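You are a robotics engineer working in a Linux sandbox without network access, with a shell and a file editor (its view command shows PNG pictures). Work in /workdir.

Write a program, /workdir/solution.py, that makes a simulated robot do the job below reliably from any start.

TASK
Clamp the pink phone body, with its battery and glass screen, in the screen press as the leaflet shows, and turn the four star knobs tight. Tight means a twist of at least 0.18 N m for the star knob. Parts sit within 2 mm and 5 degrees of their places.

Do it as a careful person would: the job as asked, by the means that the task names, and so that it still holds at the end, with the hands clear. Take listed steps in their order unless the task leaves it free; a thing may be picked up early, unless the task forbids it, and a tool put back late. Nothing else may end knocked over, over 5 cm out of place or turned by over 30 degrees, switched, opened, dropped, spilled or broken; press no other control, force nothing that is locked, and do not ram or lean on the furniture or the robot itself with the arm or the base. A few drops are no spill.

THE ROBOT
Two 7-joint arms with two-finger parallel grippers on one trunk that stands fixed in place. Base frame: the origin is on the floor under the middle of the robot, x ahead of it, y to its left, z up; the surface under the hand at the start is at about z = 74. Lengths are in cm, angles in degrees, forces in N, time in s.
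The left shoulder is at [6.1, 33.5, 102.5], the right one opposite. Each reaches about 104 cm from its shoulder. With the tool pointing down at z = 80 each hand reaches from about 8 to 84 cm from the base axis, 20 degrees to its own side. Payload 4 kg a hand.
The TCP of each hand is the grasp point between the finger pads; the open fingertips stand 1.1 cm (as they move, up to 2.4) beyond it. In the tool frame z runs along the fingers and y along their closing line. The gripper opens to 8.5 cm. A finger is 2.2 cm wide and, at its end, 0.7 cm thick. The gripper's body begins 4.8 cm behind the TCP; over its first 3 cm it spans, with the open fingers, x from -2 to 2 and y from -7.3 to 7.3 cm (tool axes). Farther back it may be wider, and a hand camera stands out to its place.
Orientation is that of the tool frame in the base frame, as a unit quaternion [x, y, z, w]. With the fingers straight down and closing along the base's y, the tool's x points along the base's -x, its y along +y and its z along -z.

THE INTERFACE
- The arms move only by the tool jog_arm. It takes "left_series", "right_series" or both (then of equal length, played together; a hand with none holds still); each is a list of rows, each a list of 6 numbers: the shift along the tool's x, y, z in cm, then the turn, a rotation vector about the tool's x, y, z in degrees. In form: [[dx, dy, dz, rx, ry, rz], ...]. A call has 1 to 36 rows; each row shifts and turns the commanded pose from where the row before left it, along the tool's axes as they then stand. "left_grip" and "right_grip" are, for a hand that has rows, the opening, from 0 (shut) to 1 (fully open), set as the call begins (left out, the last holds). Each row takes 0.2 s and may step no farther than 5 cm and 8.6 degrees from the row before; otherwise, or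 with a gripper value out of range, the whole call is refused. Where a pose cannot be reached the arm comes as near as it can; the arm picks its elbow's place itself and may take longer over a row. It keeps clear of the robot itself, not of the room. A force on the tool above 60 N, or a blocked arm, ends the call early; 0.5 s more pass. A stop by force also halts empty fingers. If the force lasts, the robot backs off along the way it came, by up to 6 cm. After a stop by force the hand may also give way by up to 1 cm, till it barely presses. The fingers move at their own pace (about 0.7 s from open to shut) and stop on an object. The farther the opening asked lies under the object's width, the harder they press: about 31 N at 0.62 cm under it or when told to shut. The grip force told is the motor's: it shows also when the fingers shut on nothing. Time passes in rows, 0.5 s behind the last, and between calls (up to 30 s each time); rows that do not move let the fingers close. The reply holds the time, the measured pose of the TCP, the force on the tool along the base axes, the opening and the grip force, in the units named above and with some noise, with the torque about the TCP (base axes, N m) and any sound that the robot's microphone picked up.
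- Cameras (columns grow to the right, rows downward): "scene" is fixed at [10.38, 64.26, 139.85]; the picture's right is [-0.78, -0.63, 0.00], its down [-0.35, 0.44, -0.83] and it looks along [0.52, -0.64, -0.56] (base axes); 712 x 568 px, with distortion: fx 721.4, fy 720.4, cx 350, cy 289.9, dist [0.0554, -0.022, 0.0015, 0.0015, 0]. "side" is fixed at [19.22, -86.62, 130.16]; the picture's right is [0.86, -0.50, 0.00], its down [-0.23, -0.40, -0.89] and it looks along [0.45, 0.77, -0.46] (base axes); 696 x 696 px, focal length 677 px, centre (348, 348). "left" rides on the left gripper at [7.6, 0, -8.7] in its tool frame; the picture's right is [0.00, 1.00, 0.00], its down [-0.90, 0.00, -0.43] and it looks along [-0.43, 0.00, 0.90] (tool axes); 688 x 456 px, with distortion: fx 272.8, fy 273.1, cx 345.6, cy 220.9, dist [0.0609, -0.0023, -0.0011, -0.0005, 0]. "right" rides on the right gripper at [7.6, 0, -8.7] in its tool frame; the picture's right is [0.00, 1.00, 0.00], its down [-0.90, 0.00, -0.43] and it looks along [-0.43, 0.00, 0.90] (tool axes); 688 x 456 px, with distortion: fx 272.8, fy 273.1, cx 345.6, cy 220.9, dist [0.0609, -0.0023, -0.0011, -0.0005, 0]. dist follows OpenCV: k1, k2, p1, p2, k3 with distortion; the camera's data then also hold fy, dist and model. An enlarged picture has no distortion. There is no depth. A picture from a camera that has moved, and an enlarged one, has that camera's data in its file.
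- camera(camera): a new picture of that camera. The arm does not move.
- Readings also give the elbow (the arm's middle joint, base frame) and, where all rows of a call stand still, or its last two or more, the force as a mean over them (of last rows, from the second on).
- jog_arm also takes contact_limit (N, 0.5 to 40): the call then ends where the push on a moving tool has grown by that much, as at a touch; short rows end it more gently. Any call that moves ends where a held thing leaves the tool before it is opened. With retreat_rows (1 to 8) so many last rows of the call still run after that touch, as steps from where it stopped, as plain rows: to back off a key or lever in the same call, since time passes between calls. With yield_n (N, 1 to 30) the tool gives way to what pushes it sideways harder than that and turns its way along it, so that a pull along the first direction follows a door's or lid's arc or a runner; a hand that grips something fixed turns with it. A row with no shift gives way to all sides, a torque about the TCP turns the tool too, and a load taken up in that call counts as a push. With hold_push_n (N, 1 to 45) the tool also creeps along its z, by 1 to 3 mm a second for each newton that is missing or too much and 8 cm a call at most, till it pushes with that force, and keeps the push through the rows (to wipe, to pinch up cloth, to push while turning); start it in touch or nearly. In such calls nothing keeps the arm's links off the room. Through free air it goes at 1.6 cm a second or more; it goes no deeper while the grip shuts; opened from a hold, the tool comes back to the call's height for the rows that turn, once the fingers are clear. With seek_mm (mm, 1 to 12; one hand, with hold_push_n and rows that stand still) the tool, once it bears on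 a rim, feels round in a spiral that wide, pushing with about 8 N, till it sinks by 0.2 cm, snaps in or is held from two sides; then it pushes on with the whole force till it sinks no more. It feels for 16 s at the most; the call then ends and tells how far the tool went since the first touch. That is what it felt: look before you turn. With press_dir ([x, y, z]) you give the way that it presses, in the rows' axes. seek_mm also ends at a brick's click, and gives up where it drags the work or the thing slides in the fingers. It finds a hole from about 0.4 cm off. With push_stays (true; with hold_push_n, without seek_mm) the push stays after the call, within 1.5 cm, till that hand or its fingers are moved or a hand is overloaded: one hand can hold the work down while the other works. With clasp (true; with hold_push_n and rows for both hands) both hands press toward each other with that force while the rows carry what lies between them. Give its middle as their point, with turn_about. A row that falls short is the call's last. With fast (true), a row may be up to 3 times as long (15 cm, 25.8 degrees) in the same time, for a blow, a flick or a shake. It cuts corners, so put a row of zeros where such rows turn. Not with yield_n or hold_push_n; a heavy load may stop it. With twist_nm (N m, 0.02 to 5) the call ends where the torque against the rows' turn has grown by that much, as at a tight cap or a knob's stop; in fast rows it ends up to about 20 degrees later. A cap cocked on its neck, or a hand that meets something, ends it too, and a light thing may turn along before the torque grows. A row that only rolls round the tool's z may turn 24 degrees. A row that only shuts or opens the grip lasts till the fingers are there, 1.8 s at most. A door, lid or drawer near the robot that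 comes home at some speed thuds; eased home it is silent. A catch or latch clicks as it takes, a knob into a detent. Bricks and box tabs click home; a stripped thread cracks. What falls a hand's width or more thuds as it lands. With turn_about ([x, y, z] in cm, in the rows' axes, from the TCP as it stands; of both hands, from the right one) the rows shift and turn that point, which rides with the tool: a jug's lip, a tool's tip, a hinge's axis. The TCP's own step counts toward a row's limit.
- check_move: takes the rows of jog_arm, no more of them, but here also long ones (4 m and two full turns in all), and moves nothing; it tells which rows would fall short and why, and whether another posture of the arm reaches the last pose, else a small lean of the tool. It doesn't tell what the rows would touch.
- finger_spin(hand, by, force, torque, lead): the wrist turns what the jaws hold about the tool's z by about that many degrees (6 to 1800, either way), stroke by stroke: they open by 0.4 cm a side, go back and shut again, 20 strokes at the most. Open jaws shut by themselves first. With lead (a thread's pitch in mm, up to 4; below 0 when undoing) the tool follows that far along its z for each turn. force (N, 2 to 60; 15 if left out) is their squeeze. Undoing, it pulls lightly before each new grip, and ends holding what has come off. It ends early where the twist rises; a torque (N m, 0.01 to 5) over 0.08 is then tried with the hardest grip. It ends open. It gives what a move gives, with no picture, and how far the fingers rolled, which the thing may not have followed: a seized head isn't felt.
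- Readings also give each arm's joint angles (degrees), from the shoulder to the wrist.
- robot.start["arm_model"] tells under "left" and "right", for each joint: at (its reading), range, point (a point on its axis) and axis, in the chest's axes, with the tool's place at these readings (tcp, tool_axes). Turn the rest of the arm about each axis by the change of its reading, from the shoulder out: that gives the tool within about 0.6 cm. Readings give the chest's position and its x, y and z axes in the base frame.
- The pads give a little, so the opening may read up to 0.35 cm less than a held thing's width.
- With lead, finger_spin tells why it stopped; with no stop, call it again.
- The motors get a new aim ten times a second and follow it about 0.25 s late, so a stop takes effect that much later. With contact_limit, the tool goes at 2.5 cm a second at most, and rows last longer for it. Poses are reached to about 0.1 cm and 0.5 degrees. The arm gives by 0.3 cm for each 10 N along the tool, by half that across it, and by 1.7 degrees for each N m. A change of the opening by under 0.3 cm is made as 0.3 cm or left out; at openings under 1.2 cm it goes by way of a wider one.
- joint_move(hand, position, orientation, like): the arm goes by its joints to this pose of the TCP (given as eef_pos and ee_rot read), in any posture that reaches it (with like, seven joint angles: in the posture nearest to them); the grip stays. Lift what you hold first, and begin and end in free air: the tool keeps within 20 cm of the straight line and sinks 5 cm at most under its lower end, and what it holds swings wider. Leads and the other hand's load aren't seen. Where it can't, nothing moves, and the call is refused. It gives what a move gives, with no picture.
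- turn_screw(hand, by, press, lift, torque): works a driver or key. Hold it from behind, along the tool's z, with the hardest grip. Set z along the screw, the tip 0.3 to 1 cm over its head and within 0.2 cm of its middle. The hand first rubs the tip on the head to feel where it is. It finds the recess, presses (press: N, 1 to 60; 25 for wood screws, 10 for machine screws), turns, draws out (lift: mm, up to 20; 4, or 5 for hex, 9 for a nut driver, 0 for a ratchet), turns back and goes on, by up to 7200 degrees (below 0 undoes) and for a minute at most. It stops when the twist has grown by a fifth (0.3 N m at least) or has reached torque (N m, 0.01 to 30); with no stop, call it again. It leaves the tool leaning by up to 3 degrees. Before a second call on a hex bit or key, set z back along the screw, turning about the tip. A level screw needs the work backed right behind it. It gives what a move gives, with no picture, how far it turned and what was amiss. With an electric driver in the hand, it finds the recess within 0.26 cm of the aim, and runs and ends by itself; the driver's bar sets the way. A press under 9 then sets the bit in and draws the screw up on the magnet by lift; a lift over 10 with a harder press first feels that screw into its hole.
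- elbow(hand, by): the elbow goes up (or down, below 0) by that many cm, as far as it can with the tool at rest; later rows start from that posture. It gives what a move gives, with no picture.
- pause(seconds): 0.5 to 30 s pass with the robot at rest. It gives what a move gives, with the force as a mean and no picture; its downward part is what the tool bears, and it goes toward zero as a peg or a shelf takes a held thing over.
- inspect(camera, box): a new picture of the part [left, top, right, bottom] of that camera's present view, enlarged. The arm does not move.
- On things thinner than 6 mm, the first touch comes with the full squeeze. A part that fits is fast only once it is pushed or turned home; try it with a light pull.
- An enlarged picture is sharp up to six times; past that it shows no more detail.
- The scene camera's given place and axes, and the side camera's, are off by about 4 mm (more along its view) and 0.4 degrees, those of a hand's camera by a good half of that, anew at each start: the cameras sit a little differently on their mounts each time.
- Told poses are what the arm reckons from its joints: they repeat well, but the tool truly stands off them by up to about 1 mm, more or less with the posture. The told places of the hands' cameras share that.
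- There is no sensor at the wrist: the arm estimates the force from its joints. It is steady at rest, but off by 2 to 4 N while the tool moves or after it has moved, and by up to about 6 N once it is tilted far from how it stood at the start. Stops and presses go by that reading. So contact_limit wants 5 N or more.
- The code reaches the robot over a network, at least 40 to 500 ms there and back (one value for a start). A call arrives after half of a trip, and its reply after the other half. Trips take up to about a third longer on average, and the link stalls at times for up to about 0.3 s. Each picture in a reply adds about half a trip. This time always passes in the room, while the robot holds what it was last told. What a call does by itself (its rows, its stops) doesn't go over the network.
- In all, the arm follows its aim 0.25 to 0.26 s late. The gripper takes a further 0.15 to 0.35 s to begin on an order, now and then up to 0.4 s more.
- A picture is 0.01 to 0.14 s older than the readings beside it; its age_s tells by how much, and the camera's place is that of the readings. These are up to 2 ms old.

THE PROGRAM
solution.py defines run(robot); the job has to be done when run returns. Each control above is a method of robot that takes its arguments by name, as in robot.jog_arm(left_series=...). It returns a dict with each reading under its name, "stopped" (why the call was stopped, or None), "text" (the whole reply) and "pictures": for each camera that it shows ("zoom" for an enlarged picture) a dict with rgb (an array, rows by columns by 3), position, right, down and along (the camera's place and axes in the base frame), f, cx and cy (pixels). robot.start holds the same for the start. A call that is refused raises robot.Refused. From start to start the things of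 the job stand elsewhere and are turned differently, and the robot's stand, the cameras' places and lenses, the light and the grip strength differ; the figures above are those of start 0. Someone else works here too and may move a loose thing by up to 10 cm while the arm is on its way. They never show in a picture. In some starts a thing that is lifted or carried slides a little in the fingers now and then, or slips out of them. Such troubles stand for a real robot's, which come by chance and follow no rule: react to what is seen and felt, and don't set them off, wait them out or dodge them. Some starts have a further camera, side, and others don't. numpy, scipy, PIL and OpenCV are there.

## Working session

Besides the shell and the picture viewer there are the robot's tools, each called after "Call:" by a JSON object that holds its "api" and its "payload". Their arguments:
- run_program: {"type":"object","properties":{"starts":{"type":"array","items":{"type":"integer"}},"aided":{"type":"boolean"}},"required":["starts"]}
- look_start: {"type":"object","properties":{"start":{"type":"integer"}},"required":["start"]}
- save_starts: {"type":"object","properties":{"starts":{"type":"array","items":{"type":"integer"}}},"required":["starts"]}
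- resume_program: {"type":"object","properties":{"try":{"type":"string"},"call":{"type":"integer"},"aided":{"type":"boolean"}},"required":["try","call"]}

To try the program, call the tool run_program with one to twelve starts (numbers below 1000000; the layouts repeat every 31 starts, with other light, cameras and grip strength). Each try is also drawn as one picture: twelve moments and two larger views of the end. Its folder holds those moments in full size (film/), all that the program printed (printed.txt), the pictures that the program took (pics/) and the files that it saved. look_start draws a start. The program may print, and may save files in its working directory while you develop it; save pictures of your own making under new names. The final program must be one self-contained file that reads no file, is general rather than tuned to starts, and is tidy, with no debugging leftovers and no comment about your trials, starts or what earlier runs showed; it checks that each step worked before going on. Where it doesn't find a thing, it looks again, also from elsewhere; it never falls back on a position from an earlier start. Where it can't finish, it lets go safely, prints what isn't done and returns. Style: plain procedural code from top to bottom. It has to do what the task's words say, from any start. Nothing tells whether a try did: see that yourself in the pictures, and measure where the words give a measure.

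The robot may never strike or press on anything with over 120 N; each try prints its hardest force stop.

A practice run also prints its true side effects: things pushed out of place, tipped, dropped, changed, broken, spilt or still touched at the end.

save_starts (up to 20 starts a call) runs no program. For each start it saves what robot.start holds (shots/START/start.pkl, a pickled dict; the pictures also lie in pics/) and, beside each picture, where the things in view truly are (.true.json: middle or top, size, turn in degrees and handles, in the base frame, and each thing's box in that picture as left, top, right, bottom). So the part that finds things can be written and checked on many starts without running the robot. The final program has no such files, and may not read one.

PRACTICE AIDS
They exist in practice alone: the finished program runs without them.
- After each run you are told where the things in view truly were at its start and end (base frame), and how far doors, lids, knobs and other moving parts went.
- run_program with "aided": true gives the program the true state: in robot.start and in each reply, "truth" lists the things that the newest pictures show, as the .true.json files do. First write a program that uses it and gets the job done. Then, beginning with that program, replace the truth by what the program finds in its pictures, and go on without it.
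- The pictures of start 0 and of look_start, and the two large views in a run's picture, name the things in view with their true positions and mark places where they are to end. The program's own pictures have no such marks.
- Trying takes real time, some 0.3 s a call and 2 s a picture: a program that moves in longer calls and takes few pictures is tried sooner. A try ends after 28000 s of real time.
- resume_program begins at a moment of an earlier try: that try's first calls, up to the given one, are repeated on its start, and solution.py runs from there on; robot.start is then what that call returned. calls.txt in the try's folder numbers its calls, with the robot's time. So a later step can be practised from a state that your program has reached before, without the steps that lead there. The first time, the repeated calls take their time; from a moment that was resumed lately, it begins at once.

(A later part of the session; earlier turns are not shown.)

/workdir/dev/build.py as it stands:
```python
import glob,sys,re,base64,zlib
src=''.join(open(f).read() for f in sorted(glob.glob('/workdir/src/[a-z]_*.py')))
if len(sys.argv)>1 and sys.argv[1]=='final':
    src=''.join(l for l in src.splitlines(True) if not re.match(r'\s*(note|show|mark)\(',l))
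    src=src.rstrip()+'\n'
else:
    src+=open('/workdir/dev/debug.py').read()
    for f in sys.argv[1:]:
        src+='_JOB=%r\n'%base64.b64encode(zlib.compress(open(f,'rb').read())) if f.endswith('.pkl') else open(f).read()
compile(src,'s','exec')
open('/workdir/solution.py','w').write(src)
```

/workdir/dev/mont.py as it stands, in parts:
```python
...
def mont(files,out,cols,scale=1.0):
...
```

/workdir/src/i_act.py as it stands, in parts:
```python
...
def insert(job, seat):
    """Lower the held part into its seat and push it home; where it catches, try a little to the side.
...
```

Call:
{"api": "run_program", "payload": {"starts": [27,28,29,30,137,138,139,140,141,142,143,144]}}

```text
start 27: the program ran to its end; ended at 1879 s after 984 calls; force stops 0; side effects: none; picture: runs/042_start27/film.png
truly, at the start (base frame, cm): corner guide middle [46.6, -2.7, 75.2], turned -133.0 degrees; corner guide middle [77.1, -1.9, 75.2], turned -159.0 degrees; corner guide middle [45.7, -28.9, 75.2], turned -32.0 degrees; corner guide middle [47.9, -11.4, 75.2], turned -163.0 degrees; pink phone body middle [46.4, 18.4, 75.3], turned -13.0 degrees; slim battery middle [44.4, 9.7, 75.2], turned -13.0 degrees; glass screen middle [67.8, 35.8, 75.1], turned 16.0 degrees; foam pad middle [70.3, 27.1, 75.3], turned 16.0 degrees; pressure plate middle [86.2, -30.8, 74.5], turned -178.0 degrees; cross bar middle [79.3, 10.4, 74.5], turned 3.0 degrees; cross bar middle [74.1, -13.1, 74.5], turned 127.0 degrees; star knob middle [73.8, -24.9, 75.0], turned -125.0 degrees; star knob middle [53.7, -16.6, 75.0], turned 93.0 degrees; star knob middle [68.0, -27.8, 75.0], turned -151.0 degrees; star knob middle [53.3, 3.7, 75.0], turned -29.0 degrees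; parts rest middle [45.4, 14.0, 74.5], turned -103.0 degrees
truly, at the end (base frame, cm): corner guide middle [62.8, -0.9, 76.6], turned 180.0 degrees; corner guide middle [68.1, 11.0, 76.6], turned 0.0 degrees; corner guide middle [62.8, 11.0, 76.6], turned 90.0 degrees; corner guide middle [68.1, -0.9, 76.6], turned -90.0 degrees; pink phone body middle [65.5, 5.0, 75.9], turned -90.0 degrees; slim battery middle [65.5, 6.2, 76.1], turned -90.0 degrees; glass screen middle [65.4, 5.0, 76.4], turned -90.0 degrees; foam pad middle [65.4, 5.0, 76.9], turned -90.0 degrees; pressure plate middle [65.5, 5.1, 77.7], turned -90.0 degrees; cross bar middle [65.5, 8.7, 78.7], turned -90.0 degrees; cross bar middle [65.5, 1.4, 78.7], turned 89.0 degrees; star knob middle [60.7, 8.6, 80.2], turned 105.0 degrees; star knob middle [70.3, 8.6, 80.2], turned -13.0 degrees; star knob middle [60.7, 1.4, 80.2], turned 101.0 degrees; star knob middle [70.3, 1.4, 80.2], turned 90.0 degrees; purple cell middle [57.4, -45.5, 77.6], turned -90.0 degrees
Done: the phone is clamped and the four star knobs are tight.

start 28: the program ran to its end; ended at 1958 s after 1010 calls; force stops 0; side effects: none; picture: runs/042_start28/film.png
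truly, at the start (base frame, cm): corner guide middle [61.1, -10.2, 75.2], turned -23.0 degrees; corner guide middle [54.7, -0.3, 75.2], turned -27.0 degrees; corner guide middle [79.4, -23.5, 75.2], turned 68.0 degrees; corner guide middle [75.7, 27.4, 75.2], turned -102.0 degrees; pink phone body middle [54.1, 41.9, 75.3], turned -35.0 degrees; slim battery middle [49.0, 34.5, 75.2], turned -35.0 degrees; glass screen middle [71.3, 46.5, 75.1], turned -14.0 degrees; foam pad middle [69.1, 37.8, 75.3], turned -14.0 degrees; pressure plate middle [44.3, -11.7, 74.5], turned -80.0 degrees; cross bar middle [47.8, 15.6, 74.5], turned -49.0 degrees; cross bar middle [84.9, -14.0, 74.5], turned 128.0 degrees; star knob middle [78.0, 5.4, 75.0], turned 11.0 degrees; star knob middle [61.4, -19.3, 75.0], turned 77.0 degrees; star knob middle [76.4, 13.5, 75.0], turned 169.0 degrees; star knob middle [63.8, -0.4, 75.0], turned -14.0 degrees; parts rest middle [51.5, 38.2, 74.5], turned -125.0 degrees
truly, at the end (base frame, cm): corner guide middle [62.8, 20.9, 76.6], turned 90.0 degrees; corner guide middle [68.2, 20.9, 76.6], turned 0.0 degrees; corner guide middle [62.9, 9.0, 76.6], turned -180.0 degrees; corner guide middle [68.1, 9.0, 76.6], turned -90.0 degrees; pink phone body middle [65.5, 15.0, 75.9], turned -90.0 degrees; slim battery middle [65.6, 16.1, 76.1], turned -90.0 degrees; glass screen middle [65.5, 14.9, 76.4], turned -90.0 degrees; foam pad middle [65.5, 14.9, 76.9], turned -90.0 degrees; pressure plate middle [65.5, 14.9, 77.7], turned -90.0 degrees; cross bar middle [65.5, 18.6, 78.7], turned -90.0 degrees; cross bar middle [65.5, 11.4, 78.7], turned 90.0 degrees; star knob middle [60.7, 18.5, 80.2], turned -135.0 degrees; star knob middle [70.3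, 11.4, 80.2], turned -10.0 degrees; star knob middle [70.3, 18.6, 80.2], turned -12.0 degrees; star knob middle [60.7, 11.3, 80.2], turned -135.0 degrees; purple cell middle [57.4, -43.5, 77.6], turned -90.0 degrees
Done: the phone is clamped and the four star knobs are tight.

start 29: the program ran to its end; ended at 449 s after 198 calls; force stops 0; side effects: none; picture: runs/042_start29/film.png
truly, at the start (base frame, cm): corner guide middle [68.7, -15.7, 75.2], turned -39.0 degrees; corner guide middle [56.2, -17.1, 75.2], turned -66.0 degrees; corner guide middle [91.5, -28.9, 75.2], turned 95.0 degrees; corner guide middle [54.8, -9.7, 75.2], turned -55.0 degrees; pink phone body middle [54.2, 25.8, 75.3], turned -18.0 degrees; slim battery middle [51.4, 17.2, 75.2], turned -18.0 degrees; glass screen middle [74.2, 29.1, 75.1], turned -19.0 degrees; foam pad middle [71.3, 20.6, 75.3], turned -19.0 degrees; pressure plate middle [56.7, -28.3, 74.5], turned -81.0 degrees; cross bar middle [40.0, -6.0, 74.5], turned 91.0 degrees; cross bar middle [78.6, -34.4, 74.5], turned -143.0 degrees; star knob middle [74.7, -21.4, 75.0], turned -149.0 degrees; star knob middle [76.4, -14.4, 75.0], turned -166.0 degrees; star knob middle [48.9, -35.0, 75.0], turned 110.0 degrees; star knob middle [78.4, -6.4, 75.0], turned 82.0 degrees; parts rest middle [52.8, 21.5, 74.5], turned -108.0 degrees
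truly, at the end (base frame, cm): corner guide middle [62.9, 5.9, 76.6], turned 89.0 degrees; corner guide middle [68.2, -5.9, 76.6], turned -90.0 degrees; corner guide middle [91.3, -27.1, 75.2], turned 93.0 degrees; corner guide middle [68.1, 6.0, 76.6], turned 0.0 degrees; pink phone body middle [54.2, 25.8, 75.3], turned -18.0 degrees; slim battery middle [51.4, 17.2, 75.2], turned -18.0 degrees; glass screen middle [74.2, 29.1, 75.1], turned -19.0 degrees; foam pad middle [71.3, 20.6, 75.3], turned -19.0 degrees; pressure plate middle [56.7, -28.3, 74.5], turned -81.0 degrees; cross bar middle [40.0, -6.0, 74.5], turned 91.0 degrees; cross bar middle [78.6, -34.4, 74.5], turned -143.0 degrees; star knob middle [74.7, -21.4, 75.0], turned -149.0 degrees; star knob middle [76.4, -14.4, 75.0], turned -166.0 degrees; star knob middle [48.9, -35.0, 75.0], turned 110.0 degrees; star knob middle [78.4, -6.4, 75.0], turned 82.0 degrees; yellow lead middle [45.8, 49.0, 74.2]
Not finished: the fingers cannot get at the corner guide. Still to do: corner guide, phone body, battery, glass screen, foam pad, pressure plate, cross bar, star knob, tightening the star knobs.

start 30: the program ran to its end; ended at 2005 s after 1217 calls; force stops 0; side effects: none; picture: runs/042_start30/film.png
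truly, at the start (base frame, cm): corner guide middle [71.3, -25.7, 75.2], turned -151.0 degrees; corner guide middle [57.3, -2.3, 75.2], turned 159.0 degrees; corner guide middle [52.1, 7.4, 75.2], turned 168.0 degrees; corner guide middle [66.1, -30.9, 75.2], turned 64.0 degrees; pink phone body middle [53.6, 32.8, 75.3], turned 25.0 degrees; slim battery middle [57.4, 24.6, 75.2], turned 25.0 degrees; glass screen middle [77.0, 36.6, 75.1], turned -7.0 degrees; foam pad middle [75.9, 27.6, 75.3], turned -7.0 degrees; pressure plate middle [56.0, -25.9, 74.5], turned -178.0 degrees; cross bar middle [84.6, -1.2, 74.5], turned -11.0 degrees; cross bar middle [75.8, -17.8, 74.5], turned -120.0 degrees; star knob middle [62.6, -14.9, 75.0], turned 125.0 degrees; star knob middle [78.3, -26.3, 75.0], turned 152.0 degrees; star knob middle [45.6, -7.0, 75.0], turned -70.0 degrees; star knob middle [72.6, -9.4, 75.0], turned 153.0 degrees; purple cell middle [62.4, -41.5, 77.6], turned -90.0 degrees
truly, at the end (base frame, cm): corner guide middle [73.2, -0.9, 76.6], turned -90.0 degrees; corner guide middle [67.8, -1.0, 76.6], turned -180.0 degrees; corner guide middle [67.8, 11.0, 76.6], turned 90.0 degrees; corner guide middle [73.2, 11.0, 76.6], turned 0.0 degrees; pink phone body middle [70.4, 5.0, 75.9], turned -90.0 degrees; slim battery middle [70.5, 6.2, 76.1], turned -90.0 degrees; glass screen middle [70.4, 5.1, 76.4], turned -90.0 degrees; foam pad middle [70.5, 5.1, 76.9], turned -90.0 degrees; pressure plate middle [70.6, 5.0, 77.7], turned 90.0 degrees; cross bar middle [70.6, 1.4, 78.7], turned -90.0 degrees; cross bar middle [70.6, 8.6, 78.7], turned -90.0 degrees; star knob middle [65.7, 8.6, 80.2], turned -25.0 degrees; star knob middle [75.3, 1.4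, 80.2], turned -120.0 degrees; star knob middle [65.7, 1.4, 80.2], turned 158.0 degrees; star knob middle [75.3, 8.6, 80.2], turned -34.0 degrees; yellow lead middle [50.8, 54.0, 74.2]
Done: the phone is clamped and the four star knobs are tight.

start 137: the program ran to its end; ended at 1543 s after 840 calls; force stops 0; side effects: none; picture: runs/042_start137/film.png
truly, at the start (base frame, cm): corner guide middle [73.4, 10.1, 75.2], turned 12.0 degrees; corner guide middle [46.6, 3.9, 75.2], turned -134.0 degrees; corner guide middle [56.2, -13.0, 75.2], turned 71.0 degrees; corner guide middle [46.7, -22.8, 75.2], turned -124.0 degrees; pink phone body middle [47.0, 23.6, 75.3], turned 6.0 degrees; slim battery middle [47.9, 14.7, 75.2], turned 6.0 degrees; glass screen middle [71.5, 30.2, 75.1], turned 0.0 degrees; foam pad middle [71.5, 21.2, 75.3], turned 0.0 degrees; pressure plate middle [64.4, -30.2, 74.5], turned 85.0 degrees; cross bar middle [67.9, -13.8, 74.5], turned -83.0 degrees; cross bar middle [75.6, -28.2, 74.5], turned 81.0 degrees; star knob middle [37.2, -16.5, 75.0], turned 159.0 degrees; star knob middle [89.6, -26.2, 75.0], turned -162.0 degrees; star knob middle [58.8, -20.2, 75.0], turned 28.0 degrees; star knob middle [71.2, -4.7, 75.0], turned 26.0 degrees; purple cell middle [52.4, -46.5, 77.6], turned -90.0 degrees
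truly, at the end (base frame, cm): corner guide middle [63.2, 5.9, 76.6], turned 0.0 degrees; corner guide middle [57.8, -6.0, 76.6], turned 180.0 degrees; corner guide middle [57.8, 5.9, 76.6], turned 89.0 degrees; corner guide middle [63.2, -6.0, 76.6], turned -90.0 degrees; pink phone body middle [60.6, -0.1, 75.9], turned -90.0 degrees; slim battery middle [60.6, 1.0, 76.1], turned -90.0 degrees; glass screen middle [60.4, -0.1, 76.4], turned -90.0 degrees; foam pad middle [60.4, -0.1, 76.9], turned -90.0 degrees; pressure plate middle [60.5, -0.1, 77.7], turned 90.0 degrees; cross bar middle [60.5, -3.7, 78.7], turned -90.0 degrees; cross bar middle [60.5, 3.6, 78.7], turned 90.0 degrees; star knob middle [65.3, 3.6, 80.2], turned 36.0 degrees; star knob middle [55.7, 3.6, 80.2], turned 162.0 degrees; star knob middle [55.7, -3.6, 80.2], turned -84.0 degrees; star knob middle [65.3, -3.6, 80.2], turned -94.0 degrees; purple cell middle [52.4, -46.5, 77.6], turned -90.0 degrees
Done: the phone is clamped and the four star knobs are tight.

start 138: the program ran to its end; ended at 1489 s after 920 calls; force stops 0; side effects: none; picture: runs/042_start138/film.png
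truly, at the start (base frame, cm): corner guide middle [48.1, -27.9, 75.2], turned -50.0 degrees; corner guide middle [73.0, -15.7, 75.2], turned -89.0 degrees; corner guide middle [72.6, 18.7, 75.2], turned -75.0 degrees; corner guide middle [83.2, -20.6, 75.2], turned -167.0 degrees; pink phone body middle [43.7, 34.6, 75.3], turned 34.0 degrees; slim battery middle [48.7, 27.1, 75.2], turned 34.0 degrees; glass screen middle [69.1, 41.8, 75.1], turned 1.0 degrees; foam pad middle [69.3, 32.8, 75.3], turned 1.0 degrees; pressure plate middle [50.3, -17.1, 74.5], turned -87.0 degrees; cross bar middle [71.4, -25.9, 74.5], turned -113.0 degrees; cross bar middle [59.2, -3.4, 74.5], turned -83.0 degrees; star knob middle [63.6, -8.7, 75.0], turned 156.0 degrees; star knob middle [35.0, -3.6, 75.0], turned -16.0 degrees; star knob middle [72.4, -3.9, 75.0], turned -50.0 degrees; star knob middle [72.5, 13.0, 75.0], turned 163.0 degrees; purple cell middle [52.4, -36.5, 77.6], turned -90.0 degrees
truly, at the end (base frame, cm): corner guide middle [57.8, 4.0, 76.6], turned 180.0 degrees; corner guide middle [63.2, 4.0, 76.6], turned -90.0 degrees; corner guide middle [63.2, 16.0, 76.6], turned 0.0 degrees; corner guide middle [57.8, 16.0, 76.6], turned 90.0 degrees; pink phone body middle [60.6, 9.9, 75.9], turned -90.0 degrees; slim battery middle [60.6, 11.1, 76.1], turned -90.0 degrees; glass screen middle [60.5, 10.0, 76.4], turned -90.0 degrees; foam pad middle [60.5, 9.9, 76.9], turned -90.0 degrees; pressure plate middle [60.6, 10.0, 77.7], turned -90.0 degrees; cross bar middle [60.5, 13.6, 78.7], turned -90.0 degrees; cross bar middle [60.5, 6.4, 78.7], turned -90.0 degrees; star knob middle [55.7, 6.4, 80.2], turned 37.0 degrees; star knob middle [55.7, 13.6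, 80.2], turned -145.0 degrees; star knob middle [65.3, 6.4, 80.2], turned 141.0 degrees; star knob middle [65.3, 13.6, 80.2], turned -22.0 degrees; purple cell middle [52.4, -44.5, 77.6], turned -90.0 degrees
Done: the phone is clamped and the four star knobs are tight.

start 139: the program ran to its end; ended at 1494 s after 892 calls; force stops 0; side effects: none; picture: runs/042_start139/film.png
truly, at the start (base frame, cm): corner guide middle [41.3, 11.4, 75.2], turned -45.0 degrees; corner guide middle [52.7, -4.2, 75.2], turned -160.0 degrees; corner guide middle [72.6, -21.6, 75.2], turned 127.0 degrees; corner guide middle [70.4, 9.0, 75.2], turned -177.0 degrees; pink phone body middle [47.5, 37.6, 75.3], turned -9.0 degrees; slim battery middle [46.1, 28.7, 75.2], turned -9.0 degrees; glass screen middle [69.7, 38.6, 75.1], turned -21.0 degrees; foam pad middle [66.5, 30.2, 75.3], turned -21.0 degrees; pressure plate middle [54.3, -26.4, 74.5], turned -165.0 degrees; cross bar middle [64.4, -6.0, 74.5], turned -56.0 degrees; cross bar middle [83.5, -22.9, 74.5], turned 147.0 degrees; star knob middle [45.4, -8.9, 75.0], turned -126.0 degrees; star knob middle [59.1, -14.7, 75.0], turned 120.0 degrees; star knob middle [65.1, -13.8, 75.0], turned 104.0 degrees; star knob middle [73.0, -14.5, 75.0], turned 141.0 degrees; purple cell middle [52.4, -36.5, 77.6], turned -90.0 degrees
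truly, at the end (base frame, cm): corner guide middle [63.2, 15.9, 76.6], turned -1.0 degrees; corner guide middle [57.8, 4.0, 76.6], turned 180.0 degrees; corner guide middle [57.8, 15.9, 76.6], turned 90.0 degrees; corner guide middle [63.2, 4.0, 76.6], turned -90.0 degrees; pink phone body middle [60.5, 9.9, 75.9], turned -90.0 degrees; slim battery middle [60.5, 11.1, 76.1], turned -90.0 degrees; glass screen middle [60.5, 9.9, 76.4], turned -90.0 degrees; foam pad middle [60.5, 9.9, 76.9], turned -90.0 degrees; pressure plate middle [60.5, 10.0, 77.7], turned -90.0 degrees; cross bar middle [60.5, 6.4, 78.7], turned -90.0 degrees; cross bar middle [60.5, 13.6, 78.7], turned 90.0 degrees; star knob middle [65.3, 6.4, 80.2], turned 81.0 degrees; star knob middle [55.7, 13.6, 80.2], turned -22.0 degrees; star knob middle [55.7, 6.4, 80.2], turned -24.0 degrees; star knob middle [65.3, 13.6, 80.2], turned -39.0 degrees; purple cell middle [52.4, -44.5, 77.6], turned -90.0 degrees
Done: the phone is clamped and the four star knobs are tight.

start 140: the program ran to its end; ended at 1653 s after 987 calls; force stops 0; side effects: none; picture: runs/042_start140/film.png
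truly, at the start (base frame, cm): corner guide middle [48.4, 6.1, 75.2], turned 29.0 degrees; corner guide middle [84.1, -35.9, 75.2], turned -172.0 degrees; corner guide middle [56.1, -17.7, 75.2], turned -81.0 degrees; corner guide middle [80.3, 2.3, 75.2], turned 63.0 degrees; pink phone body middle [59.2, 20.6, 75.3], turned -4.0 degrees; slim battery middle [58.5, 11.6, 75.2], turned -4.0 degrees; glass screen middle [75.4, 24.9, 75.1], turned 2.0 degrees; foam pad middle [75.7, 15.9, 75.3], turned 2.0 degrees; pressure plate middle [60.6, -27.7, 74.5], turned -146.0 degrees; cross bar middle [41.6, -9.5, 74.5], turned 89.0 degrees; cross bar middle [45.6, -25.2, 74.5], turned 34.0 degrees; star knob middle [77.4, -24.1, 75.0], turned 2.0 degrees; star knob middle [76.1, -19.0, 75.0], turned 84.0 degrees; star knob middle [79.4, -10.4, 75.0], turned -145.0 degrees; star knob middle [69.5, -42.3, 75.0], turned 57.0 degrees; press base middle [65.5, -5.0, 76.9], turned -90.0 degrees
truly, at the end (base frame, cm): corner guide middle [62.8, 0.9, 76.6], turned 90.0 degrees; corner guide middle [62.8, -11.0, 76.6], turned -180.0 degrees; corner guide middle [68.1, -11.0, 76.6], turned -90.0 degrees; corner guide middle [68.1, 0.9, 76.6], turned 0.0 degrees; pink phone body middle [65.4, -5.0, 75.9], turned -90.0 degrees; slim battery middle [65.4, -3.9, 76.1], turned -90.0 degrees; glass screen middle [65.4, -5.0, 76.4], turned -90.0 degrees; foam pad middle [65.3, -5.0, 76.9], turned -90.0 degrees; pressure plate middle [65.5, -5.0, 77.7], turned -90.0 degrees; cross bar middle [65.5, -8.6, 78.7], turned 90.0 degrees; cross bar middle [65.4, -1.4, 78.7], turned 90.0 degrees; star knob middle [60.6, -1.4, 80.2], turned -154.0 degrees; star knob middle [70.3, -8.6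, 80.2], turned -104.0 degrees; star knob middle [70.2, -1.4, 80.2], turned 10.0 degrees; star knob middle [60.7, -8.6, 80.2], turned -40.0 degrees; yellow lead middle [45.8, 44.0, 74.2]
Done: the phone is clamped and the four star knobs are tight.

start 141: the program ran to its end; ended at 1559 s after 901 calls; force stops 0; side effects: none; picture: runs/042_start141/film.png
truly, at the start (base frame, cm): corner guide middle [42.5, -12.2, 75.2], turned -116.0 degrees; corner guide middle [53.6, -4.9, 75.2], turned -179.0 degrees; corner guide middle [54.2, -15.9, 75.2], turned -66.0 degrees; corner guide middle [69.9, -24.0, 75.2], turned 95.0 degrees; pink phone body middle [45.9, 11.4, 75.3], turned 24.0 degrees; slim battery middle [49.6, 3.2, 75.2], turned 24.0 degrees; glass screen middle [68.2, 23.8, 75.1], turned 4.0 degrees; foam pad middle [68.9, 14.8, 75.3], turned 4.0 degrees; pressure plate middle [53.2, -36.2, 74.5], turned 8.0 degrees; cross bar middle [69.0, -17.9, 74.5], turned 85.0 degrees; cross bar middle [57.9, -44.7, 74.5], turned -102.0 degrees; star knob middle [65.1, -26.1, 75.0], turned -17.0 degrees; star knob middle [57.1, -21.5, 75.0], turned -62.0 degrees; star knob middle [83.6, -38.2, 75.0], turned -26.0 degrees; star knob middle [86.7, -32.6, 75.0], turned -80.0 degrees; parts rest middle [47.8, 7.3, 74.5], turned -66.0 degrees
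truly, at the end (base frame, cm): corner guide middle [68.2, 1.0, 76.6], turned -1.0 degrees; corner guide middle [62.8, -11.0, 76.6], turned 180.0 degrees; corner guide middle [68.2, -11.0, 76.6], turned -90.0 degrees; corner guide middle [62.8, 1.0, 76.6], turned 90.0 degrees; pink phone body middle [65.4, -4.9, 75.9], turned -90.0 degrees; slim battery middle [65.4, -3.8, 76.1], turned -90.0 degrees; glass screen middle [65.4, -5.0, 76.4], turned -90.0 degrees; foam pad middle [65.5, -5.0, 76.9], turned -90.0 degrees; pressure plate middle [65.5, -4.9, 77.7], turned 90.0 degrees; cross bar middle [65.6, -1.4, 78.7], turned 90.0 degrees; cross bar middle [65.5, -8.6, 78.7], turned -90.0 degrees; star knob middle [60.7, -8.6, 80.2], turned -154.0 degrees; star knob middle [70.3, -8.6, 80.2], turned 143.0 degrees; star knob middle [60.7, -1.4, 80.2], turned -158.0 degrees; star knob middle [70.3, -1.4, 80.2], turned 78.0 degrees; yellow lead middle [45.8, 44.0, 74.2]
Done: the phone is clamped and the four star knobs are tight.

start 142: the program ran to its end; ended at 1399 s after 989 calls; force stops 0; side effects: none; picture: runs/042_start142/film.png
truly, at the start (base frame, cm): corner guide middle [72.6, -20.7, 75.2], turned -141.0 degrees; corner guide middle [46.1, -1.1, 75.2], turned -136.0 degrees; corner guide middle [81.6, -33.6, 75.2], turned 41.0 degrees; corner guide middle [67.4, -43.2, 75.2], turned -163.0 degrees; pink phone body middle [43.4, 15.9, 75.3], turned 33.0 degrees; slim battery middle [48.4, 8.4, 75.2], turned 33.0 degrees; glass screen middle [68.5, 22.9, 75.1], turned -4.0 degrees; foam pad middle [67.9, 13.9, 75.3], turned -4.0 degrees; pressure plate middle [43.1, -34.6, 74.5], turned 16.0 degrees; cross bar middle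 [67.5, -32.4, 74.5], turned -14.0 degrees; cross bar middle [45.1, -11.9, 74.5], turned 112.0 degrees; star knob middle [75.5, -29.7, 75.0], turned 164.0 degrees; star knob middle [54.9, -36.0, 75.0], turned -136.0 degrees; star knob middle [71.5, -1.4, 75.0], turned -27.0 degrees; star knob middle [64.8, -22.5, 75.0], turned 117.0 degrees; purple cell middle [52.4, -51.5, 77.6], turned -90.0 degrees
truly, at the end (base frame, cm): corner guide middle [63.2, -11.0, 76.6], turned -90.0 degrees; corner guide middle [57.8, -10.9, 76.6], turned 180.0 degrees; corner guide middle [57.9, 1.0, 76.6], turned 90.0 degrees; corner guide middle [63.2, 1.0, 76.6], turned 0.0 degrees; pink phone body middle [60.6, -5.0, 75.9], turned -90.0 degrees; slim battery middle [60.6, -3.9, 76.1], turned -90.0 degrees; glass screen middle [60.5, -5.0, 76.4], turned -90.0 degrees; foam pad middle [60.5, -5.0, 76.9], turned -90.0 degrees; pressure plate middle [60.5, -5.0, 77.7], turned 90.0 degrees; cross bar middle [60.6, -1.3, 78.7], turned -90.0 degrees; cross bar middle [60.6, -8.6, 78.7], turned 90.0 degrees; star knob middle [65.3, -8.6, 80.2], turned -36.0 degrees; star knob middle [65.3, -1.4, 80.2], turned 93.0 degrees; star knob middle [55.7, -1.4, 80.2], turned -160.0 degrees; star knob middle [55.7, -8.6, 80.2], turned -37.0 degrees; purple cell middle [52.4, -51.5, 77.6], turned -90.0 degrees
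Done: the phone is clamped and the four star knobs are tight.

start 143: the program ran to its end; ended at 915 s after 551 calls; force stops 0; side effects: none; picture: runs/042_start143/film.png
truly, at the start (base frame, cm): corner guide middle [78.8, -36.7, 75.2], turned 163.0 degrees; corner guide middle [51.7, -45.3, 75.2], turned 118.0 degrees; corner guide middle [59.1, -19.6, 75.2], turned 94.0 degrees; corner guide middle [74.3, -12.2, 75.2], turned 32.0 degrees; pink phone body middle [42.3, 8.0, 75.3], turned 30.0 degrees; slim battery middle [46.8, 0.2, 75.2], turned 30.0 degrees; glass screen middle [63.4, 26.4, 75.1], turned -10.0 degrees; foam pad middle [61.8, 17.5, 75.3], turned -10.0 degrees; pressure plate middle [61.7, -33.7, 74.5], turned -5.0 degrees; cross bar middle [47.4, -31.4, 74.5], turned -155.0 degrees; cross bar middle [44.7, -15.1, 74.5], turned 99.0 degrees; star knob middle [73.2, -26.3, 75.0], turned 164.0 degrees; star knob middle [66.8, -41.5, 75.0], turned -74.0 degrees; star knob middle [61.2, -25.5, 75.0], turned 72.0 degrees; star knob middle [67.6, -18.6, 75.0], turned 104.0 degrees; parts rest middle [44.6, 4.1, 74.5], turned -60.0 degrees
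truly, at the end (base frame, cm): corner guide middle [63.2, -11.0, 76.6], turned -90.0 degrees; corner guide middle [57.9, -11.0, 76.6], turned -180.0 degrees; corner guide middle [57.9, 1.0, 76.6], turned 90.0 degrees; corner guide middle [63.2, 1.0, 76.6], turned 0.0 degrees; pink phone body middle [60.6, -5.0, 76.0], turned -90.0 degrees; slim battery middle [36.5, -10.9, 74.2], turned 0.0 degrees; glass screen middle [63.4, 26.4, 75.1], turned -10.0 degrees; foam pad middle [61.8, 17.5, 75.3], turned -10.0 degrees; pressure plate middle [61.7, -33.7, 74.5], turned -5.0 degrees; cross bar middle [47.4, -31.4, 74.5], turned -155.0 degrees; cross bar middle [44.7, -14.9, 74.5], turned 98.0 degrees; star knob middle [73.2, -26.3, 75.0], turned 164.0 degrees; star knob middle [66.8, -41.5, 75.0], turned -74.0 degrees; star knob middle [61.2, -25.5, 75.0], turned 72.0 degrees; star knob middle [67.6, -18.6, 75.0], turned 104.0 degrees; purple cell middle [52.4, -51.5, 77.6], turned -90.0 degrees
Not finished: the battery could not be put in its place. Still to do: battery, glass screen, foam pad, pressure plate, cross bar, star knob, tightening the star knobs.

start 144: the program ran to its end; ended at 1551 s after 911 calls; force stops 0; side effects: none; picture: runs/042_start144/film.png
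truly, at the start (base frame, cm): corner guide middle [49.6, 7.7, 75.2], turned 95.0 degrees; corner guide middle [50.4, -1.8, 75.2], turned 63.0 degrees; corner guide middle [66.1, -25.9, 75.2], turned 23.0 degrees; corner guide middle [71.9, -13.2, 75.2], turned -94.0 degrees; pink phone body middle [48.6, 40.5, 75.3], turned 29.0 degrees; slim battery middle [52.9, 32.6, 75.2], turned 29.0 degrees; glass screen middle [68.7, 39.8, 75.1], turned -9.0 degrees; foam pad middle [67.2, 30.9, 75.3], turned -9.0 degrees; pressure plate middle [41.9, -11.8, 74.5], turned 114.0 degrees; cross bar middle [54.7, -18.7, 74.5], turned -158.0 degrees; cross bar middle [70.6, -7.0, 74.5], turned -112.0 degrees; star knob middle [66.5, -15.1, 75.0], turned -139.0 degrees; star knob middle [83.6, -26.0, 75.0], turned 45.0 degrees; star knob middle [73.1, -26.2, 75.0], turned -36.0 degrees; star knob middle [74.0, 8.2, 75.0], turned -39.0 degrees; press base middle [60.5, 10.0, 76.9], turned -90.0 degrees
truly, at the end (base frame, cm): corner guide middle [57.9, 4.0, 76.6], turned 180.0 degrees; corner guide middle [57.9, 16.0, 76.6], turned 90.0 degrees; corner guide middle [63.2, 16.0, 76.6], turned 0.0 degrees; corner guide middle [63.2, 4.0, 76.6], turned -90.0 degrees; pink phone body middle [60.6, 10.0, 75.9], turned -90.0 degrees; slim battery middle [60.7, 11.1, 76.1], turned -90.0 degrees; glass screen middle [60.6, 10.0, 76.4], turned -90.0 degrees; foam pad middle [60.5, 9.9, 76.9], turned -90.0 degrees; pressure plate middle [60.6, 9.9, 77.7], turned 90.0 degrees; cross bar middle [60.6, 13.6, 78.7], turned -90.0 degrees; cross bar middle [60.6, 6.4, 78.7], turned -90.0 degrees; star knob middle [55.7, 6.4, 80.2], turned 102.0 degrees; star knob middle [55.8, 13.6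, 80.2], turned -75.0 degrees; star knob middle [65.3, 6.4, 80.2], turned -139.0 degrees; star knob middle [65.4, 13.6, 80.2], turned 157.0 degrees; purple cell middle [52.4, -44.5, 77.6], turned -90.0 degrees
Done: the phone is clamped and the four star knobs are tight.
```

View /workdir/runs/042_start143/film.png

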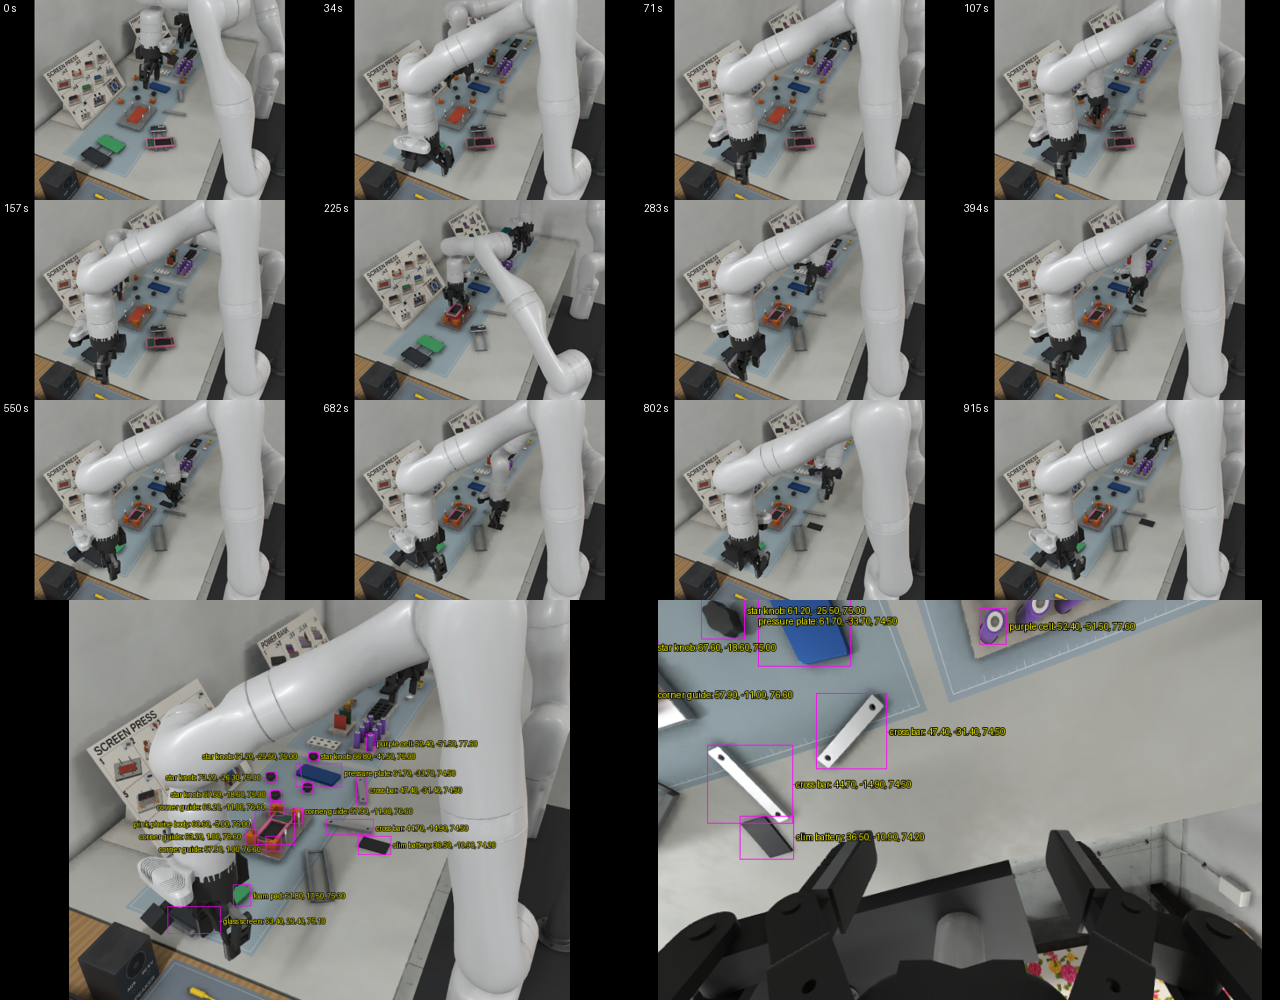

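View /workdir/runs/042_start29/film.png

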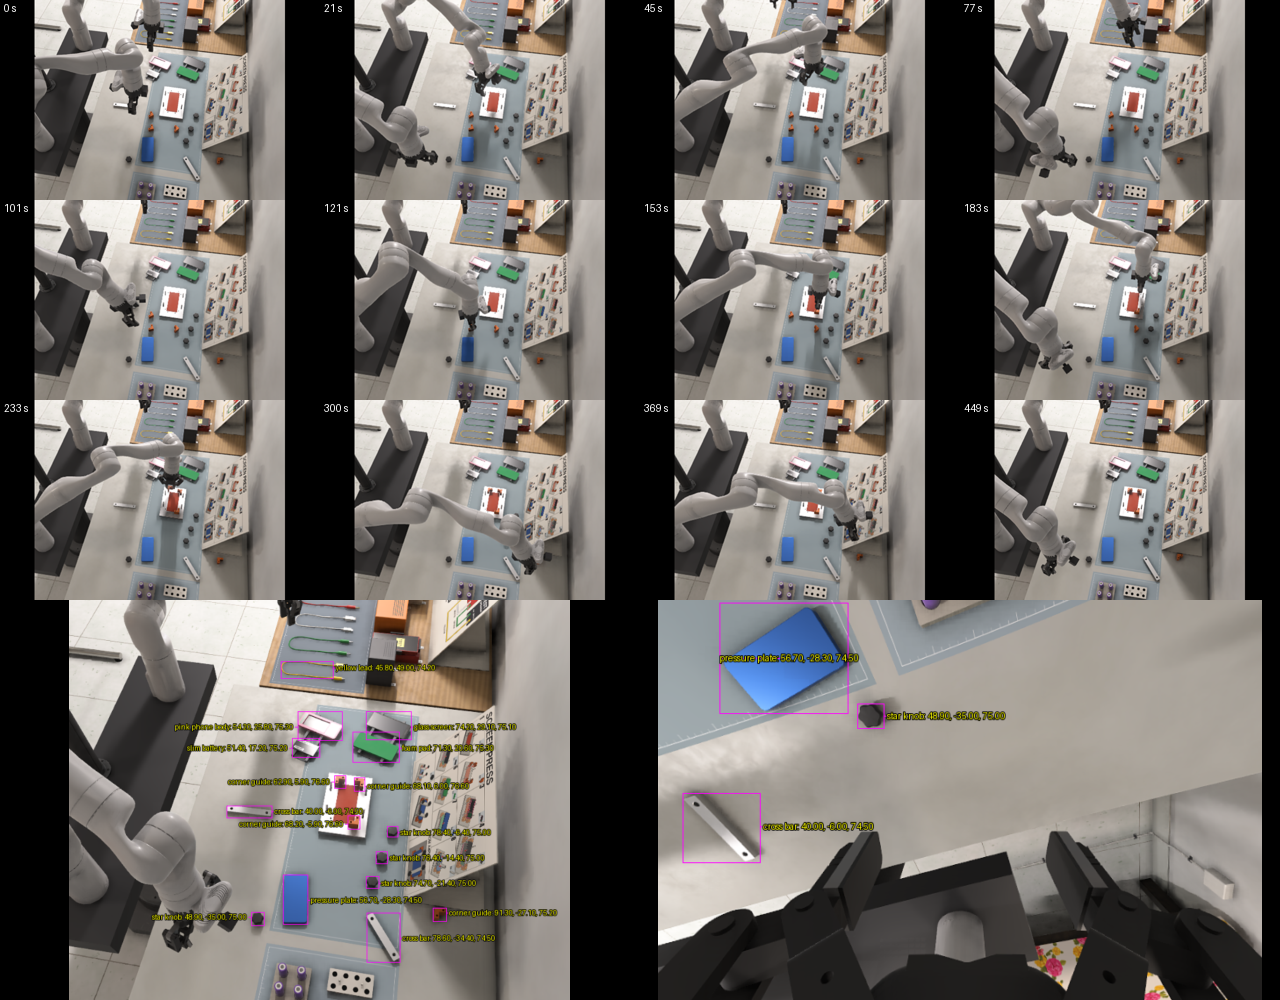

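```bash
cd /workdir; cat dev/mont.py; ls runs/042_start143/pics/*.png | wc -l; ls runs/042_start29/pics/*.png | wc -l; awk '$4=="inspect"||$4=="camera"{printf "%s ",$1}' runs/042_start143/calls.txt; echo; awk '$4=="inspect"||$4=="camera"{printf "%s ",$1}' runs/042_start29/calls.txt
```

```text
import sys,cv2,numpy as np
def mont(files,out,cols,scale=1.0):
    ims=[cv2.imread(f) if isinstance(f,str) else f for f in files]
    ims=[cv2.resize(i,None,fx=scale,fy=scale,interpolation=cv2.INTER_AREA if scale<1 else cv2.INTER_CUBIC) for i in ims]
    h=max(i.shape[0] for i in ims);w=max(i.shape[1] for i in ims)
    rows=(len(ims)+cols-1)//cols
    o=np.zeros((rows*h,cols*w,3),np.uint8)
    for k,i in enumerate(ims):
        o[k//cols*h:k//cols*h+i.shape[0],k%cols*w:k%cols*w+i.shape[1]]=i
    cv2.imwrite(out,o)
if __name__=='__main__':
    mont(sys.argv[4:],sys.argv[1],int(sys.argv[2]),float(sys.argv[3]))
195
95
1 2 3 4 5 9 10 11 14 15 16 19 20 21 25 26 27 30 31 32 35 36 37 40 41 42 43 44 45 47 48 49 52 53 54 55 56 57 58 59 60 62 63 65 73 75 76 82 84 87 88 90 98 100 101 107 109 112 113 115 123 125 126 132 134 137 138 140 148 150 151 157 159 162 163 166 174 176 177 183 185 188 189 191 199 205 207 209 211 213 215 218 226 228 234 237 239 241 243 245 247 249 257 262 264 266 268 270 272 274 284 286 288 290 292 294 297 309 311 313 315 317 319 322 334 336 338 340 342 344 355 357 359 361 363 365 367 377 379 381 383 385 387 389 397 399 406 409 411 413 415 417 419 421 431 433 435 437 439 441 444 455 457 459 461 463 465 468 479 481 483 485 487 489 491 501 503 505 507 509 511 513 523 525 527 529 531 533 536 544 546 
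1 2 3 4 5 9 10 11 14 15 16 19 20 21 25 26 27 30 31 32 35 36 37 40 41 42 43 44 45 47 48 49 50 53 54 55 56 57 58 59 60 62 63 65 73 75 76 82 84 87 88 91 99 101 102 108 110 113 114 117 125 127 128 134 136 139 140 142 144 146 148 150 152 163 165 167 169 171 173 175 177 179 181 183 185 187 189 191 193 195 197 
```

```bash
cd /workdir && cat > dev/pn.py <<'E'
import sys,glob,os,cv2
sys.path.insert(0,'/workdir/dev')
from mont import mont
run=sys.argv[1]
calls=[int(l.split()[0]) for l in open(f'/workdir/runs/{run}/calls.txt') if l.split()[-1] in('camera','inspect')]
fs=sorted((f for f in glob.glob(f'/workdir/runs/{run}/pics/*.png') if '/000_' not in f),key=lambda f:int(os.path.basename(f).split('_')[0]))
ims=[]
for n in map(int,sys.argv[4:]):
    i=cv2.imread(fs[calls.index(n)]);cv2.putText(i,str(n),(5,30),0,1,(0,255,255),2);ims.append(i)
mont(ims,'/workdir/view/pn.png',int(sys.argv[2]),float(sys.argv[3]))
E
python dev/pn.py 042_start143 5 0.55 191 199 213 218 226 228 247 257 272 297 322 344 367 389 399 406 421 444 468 491 513 536 544 546; python dev/build.py
```

```text
(no output)
```

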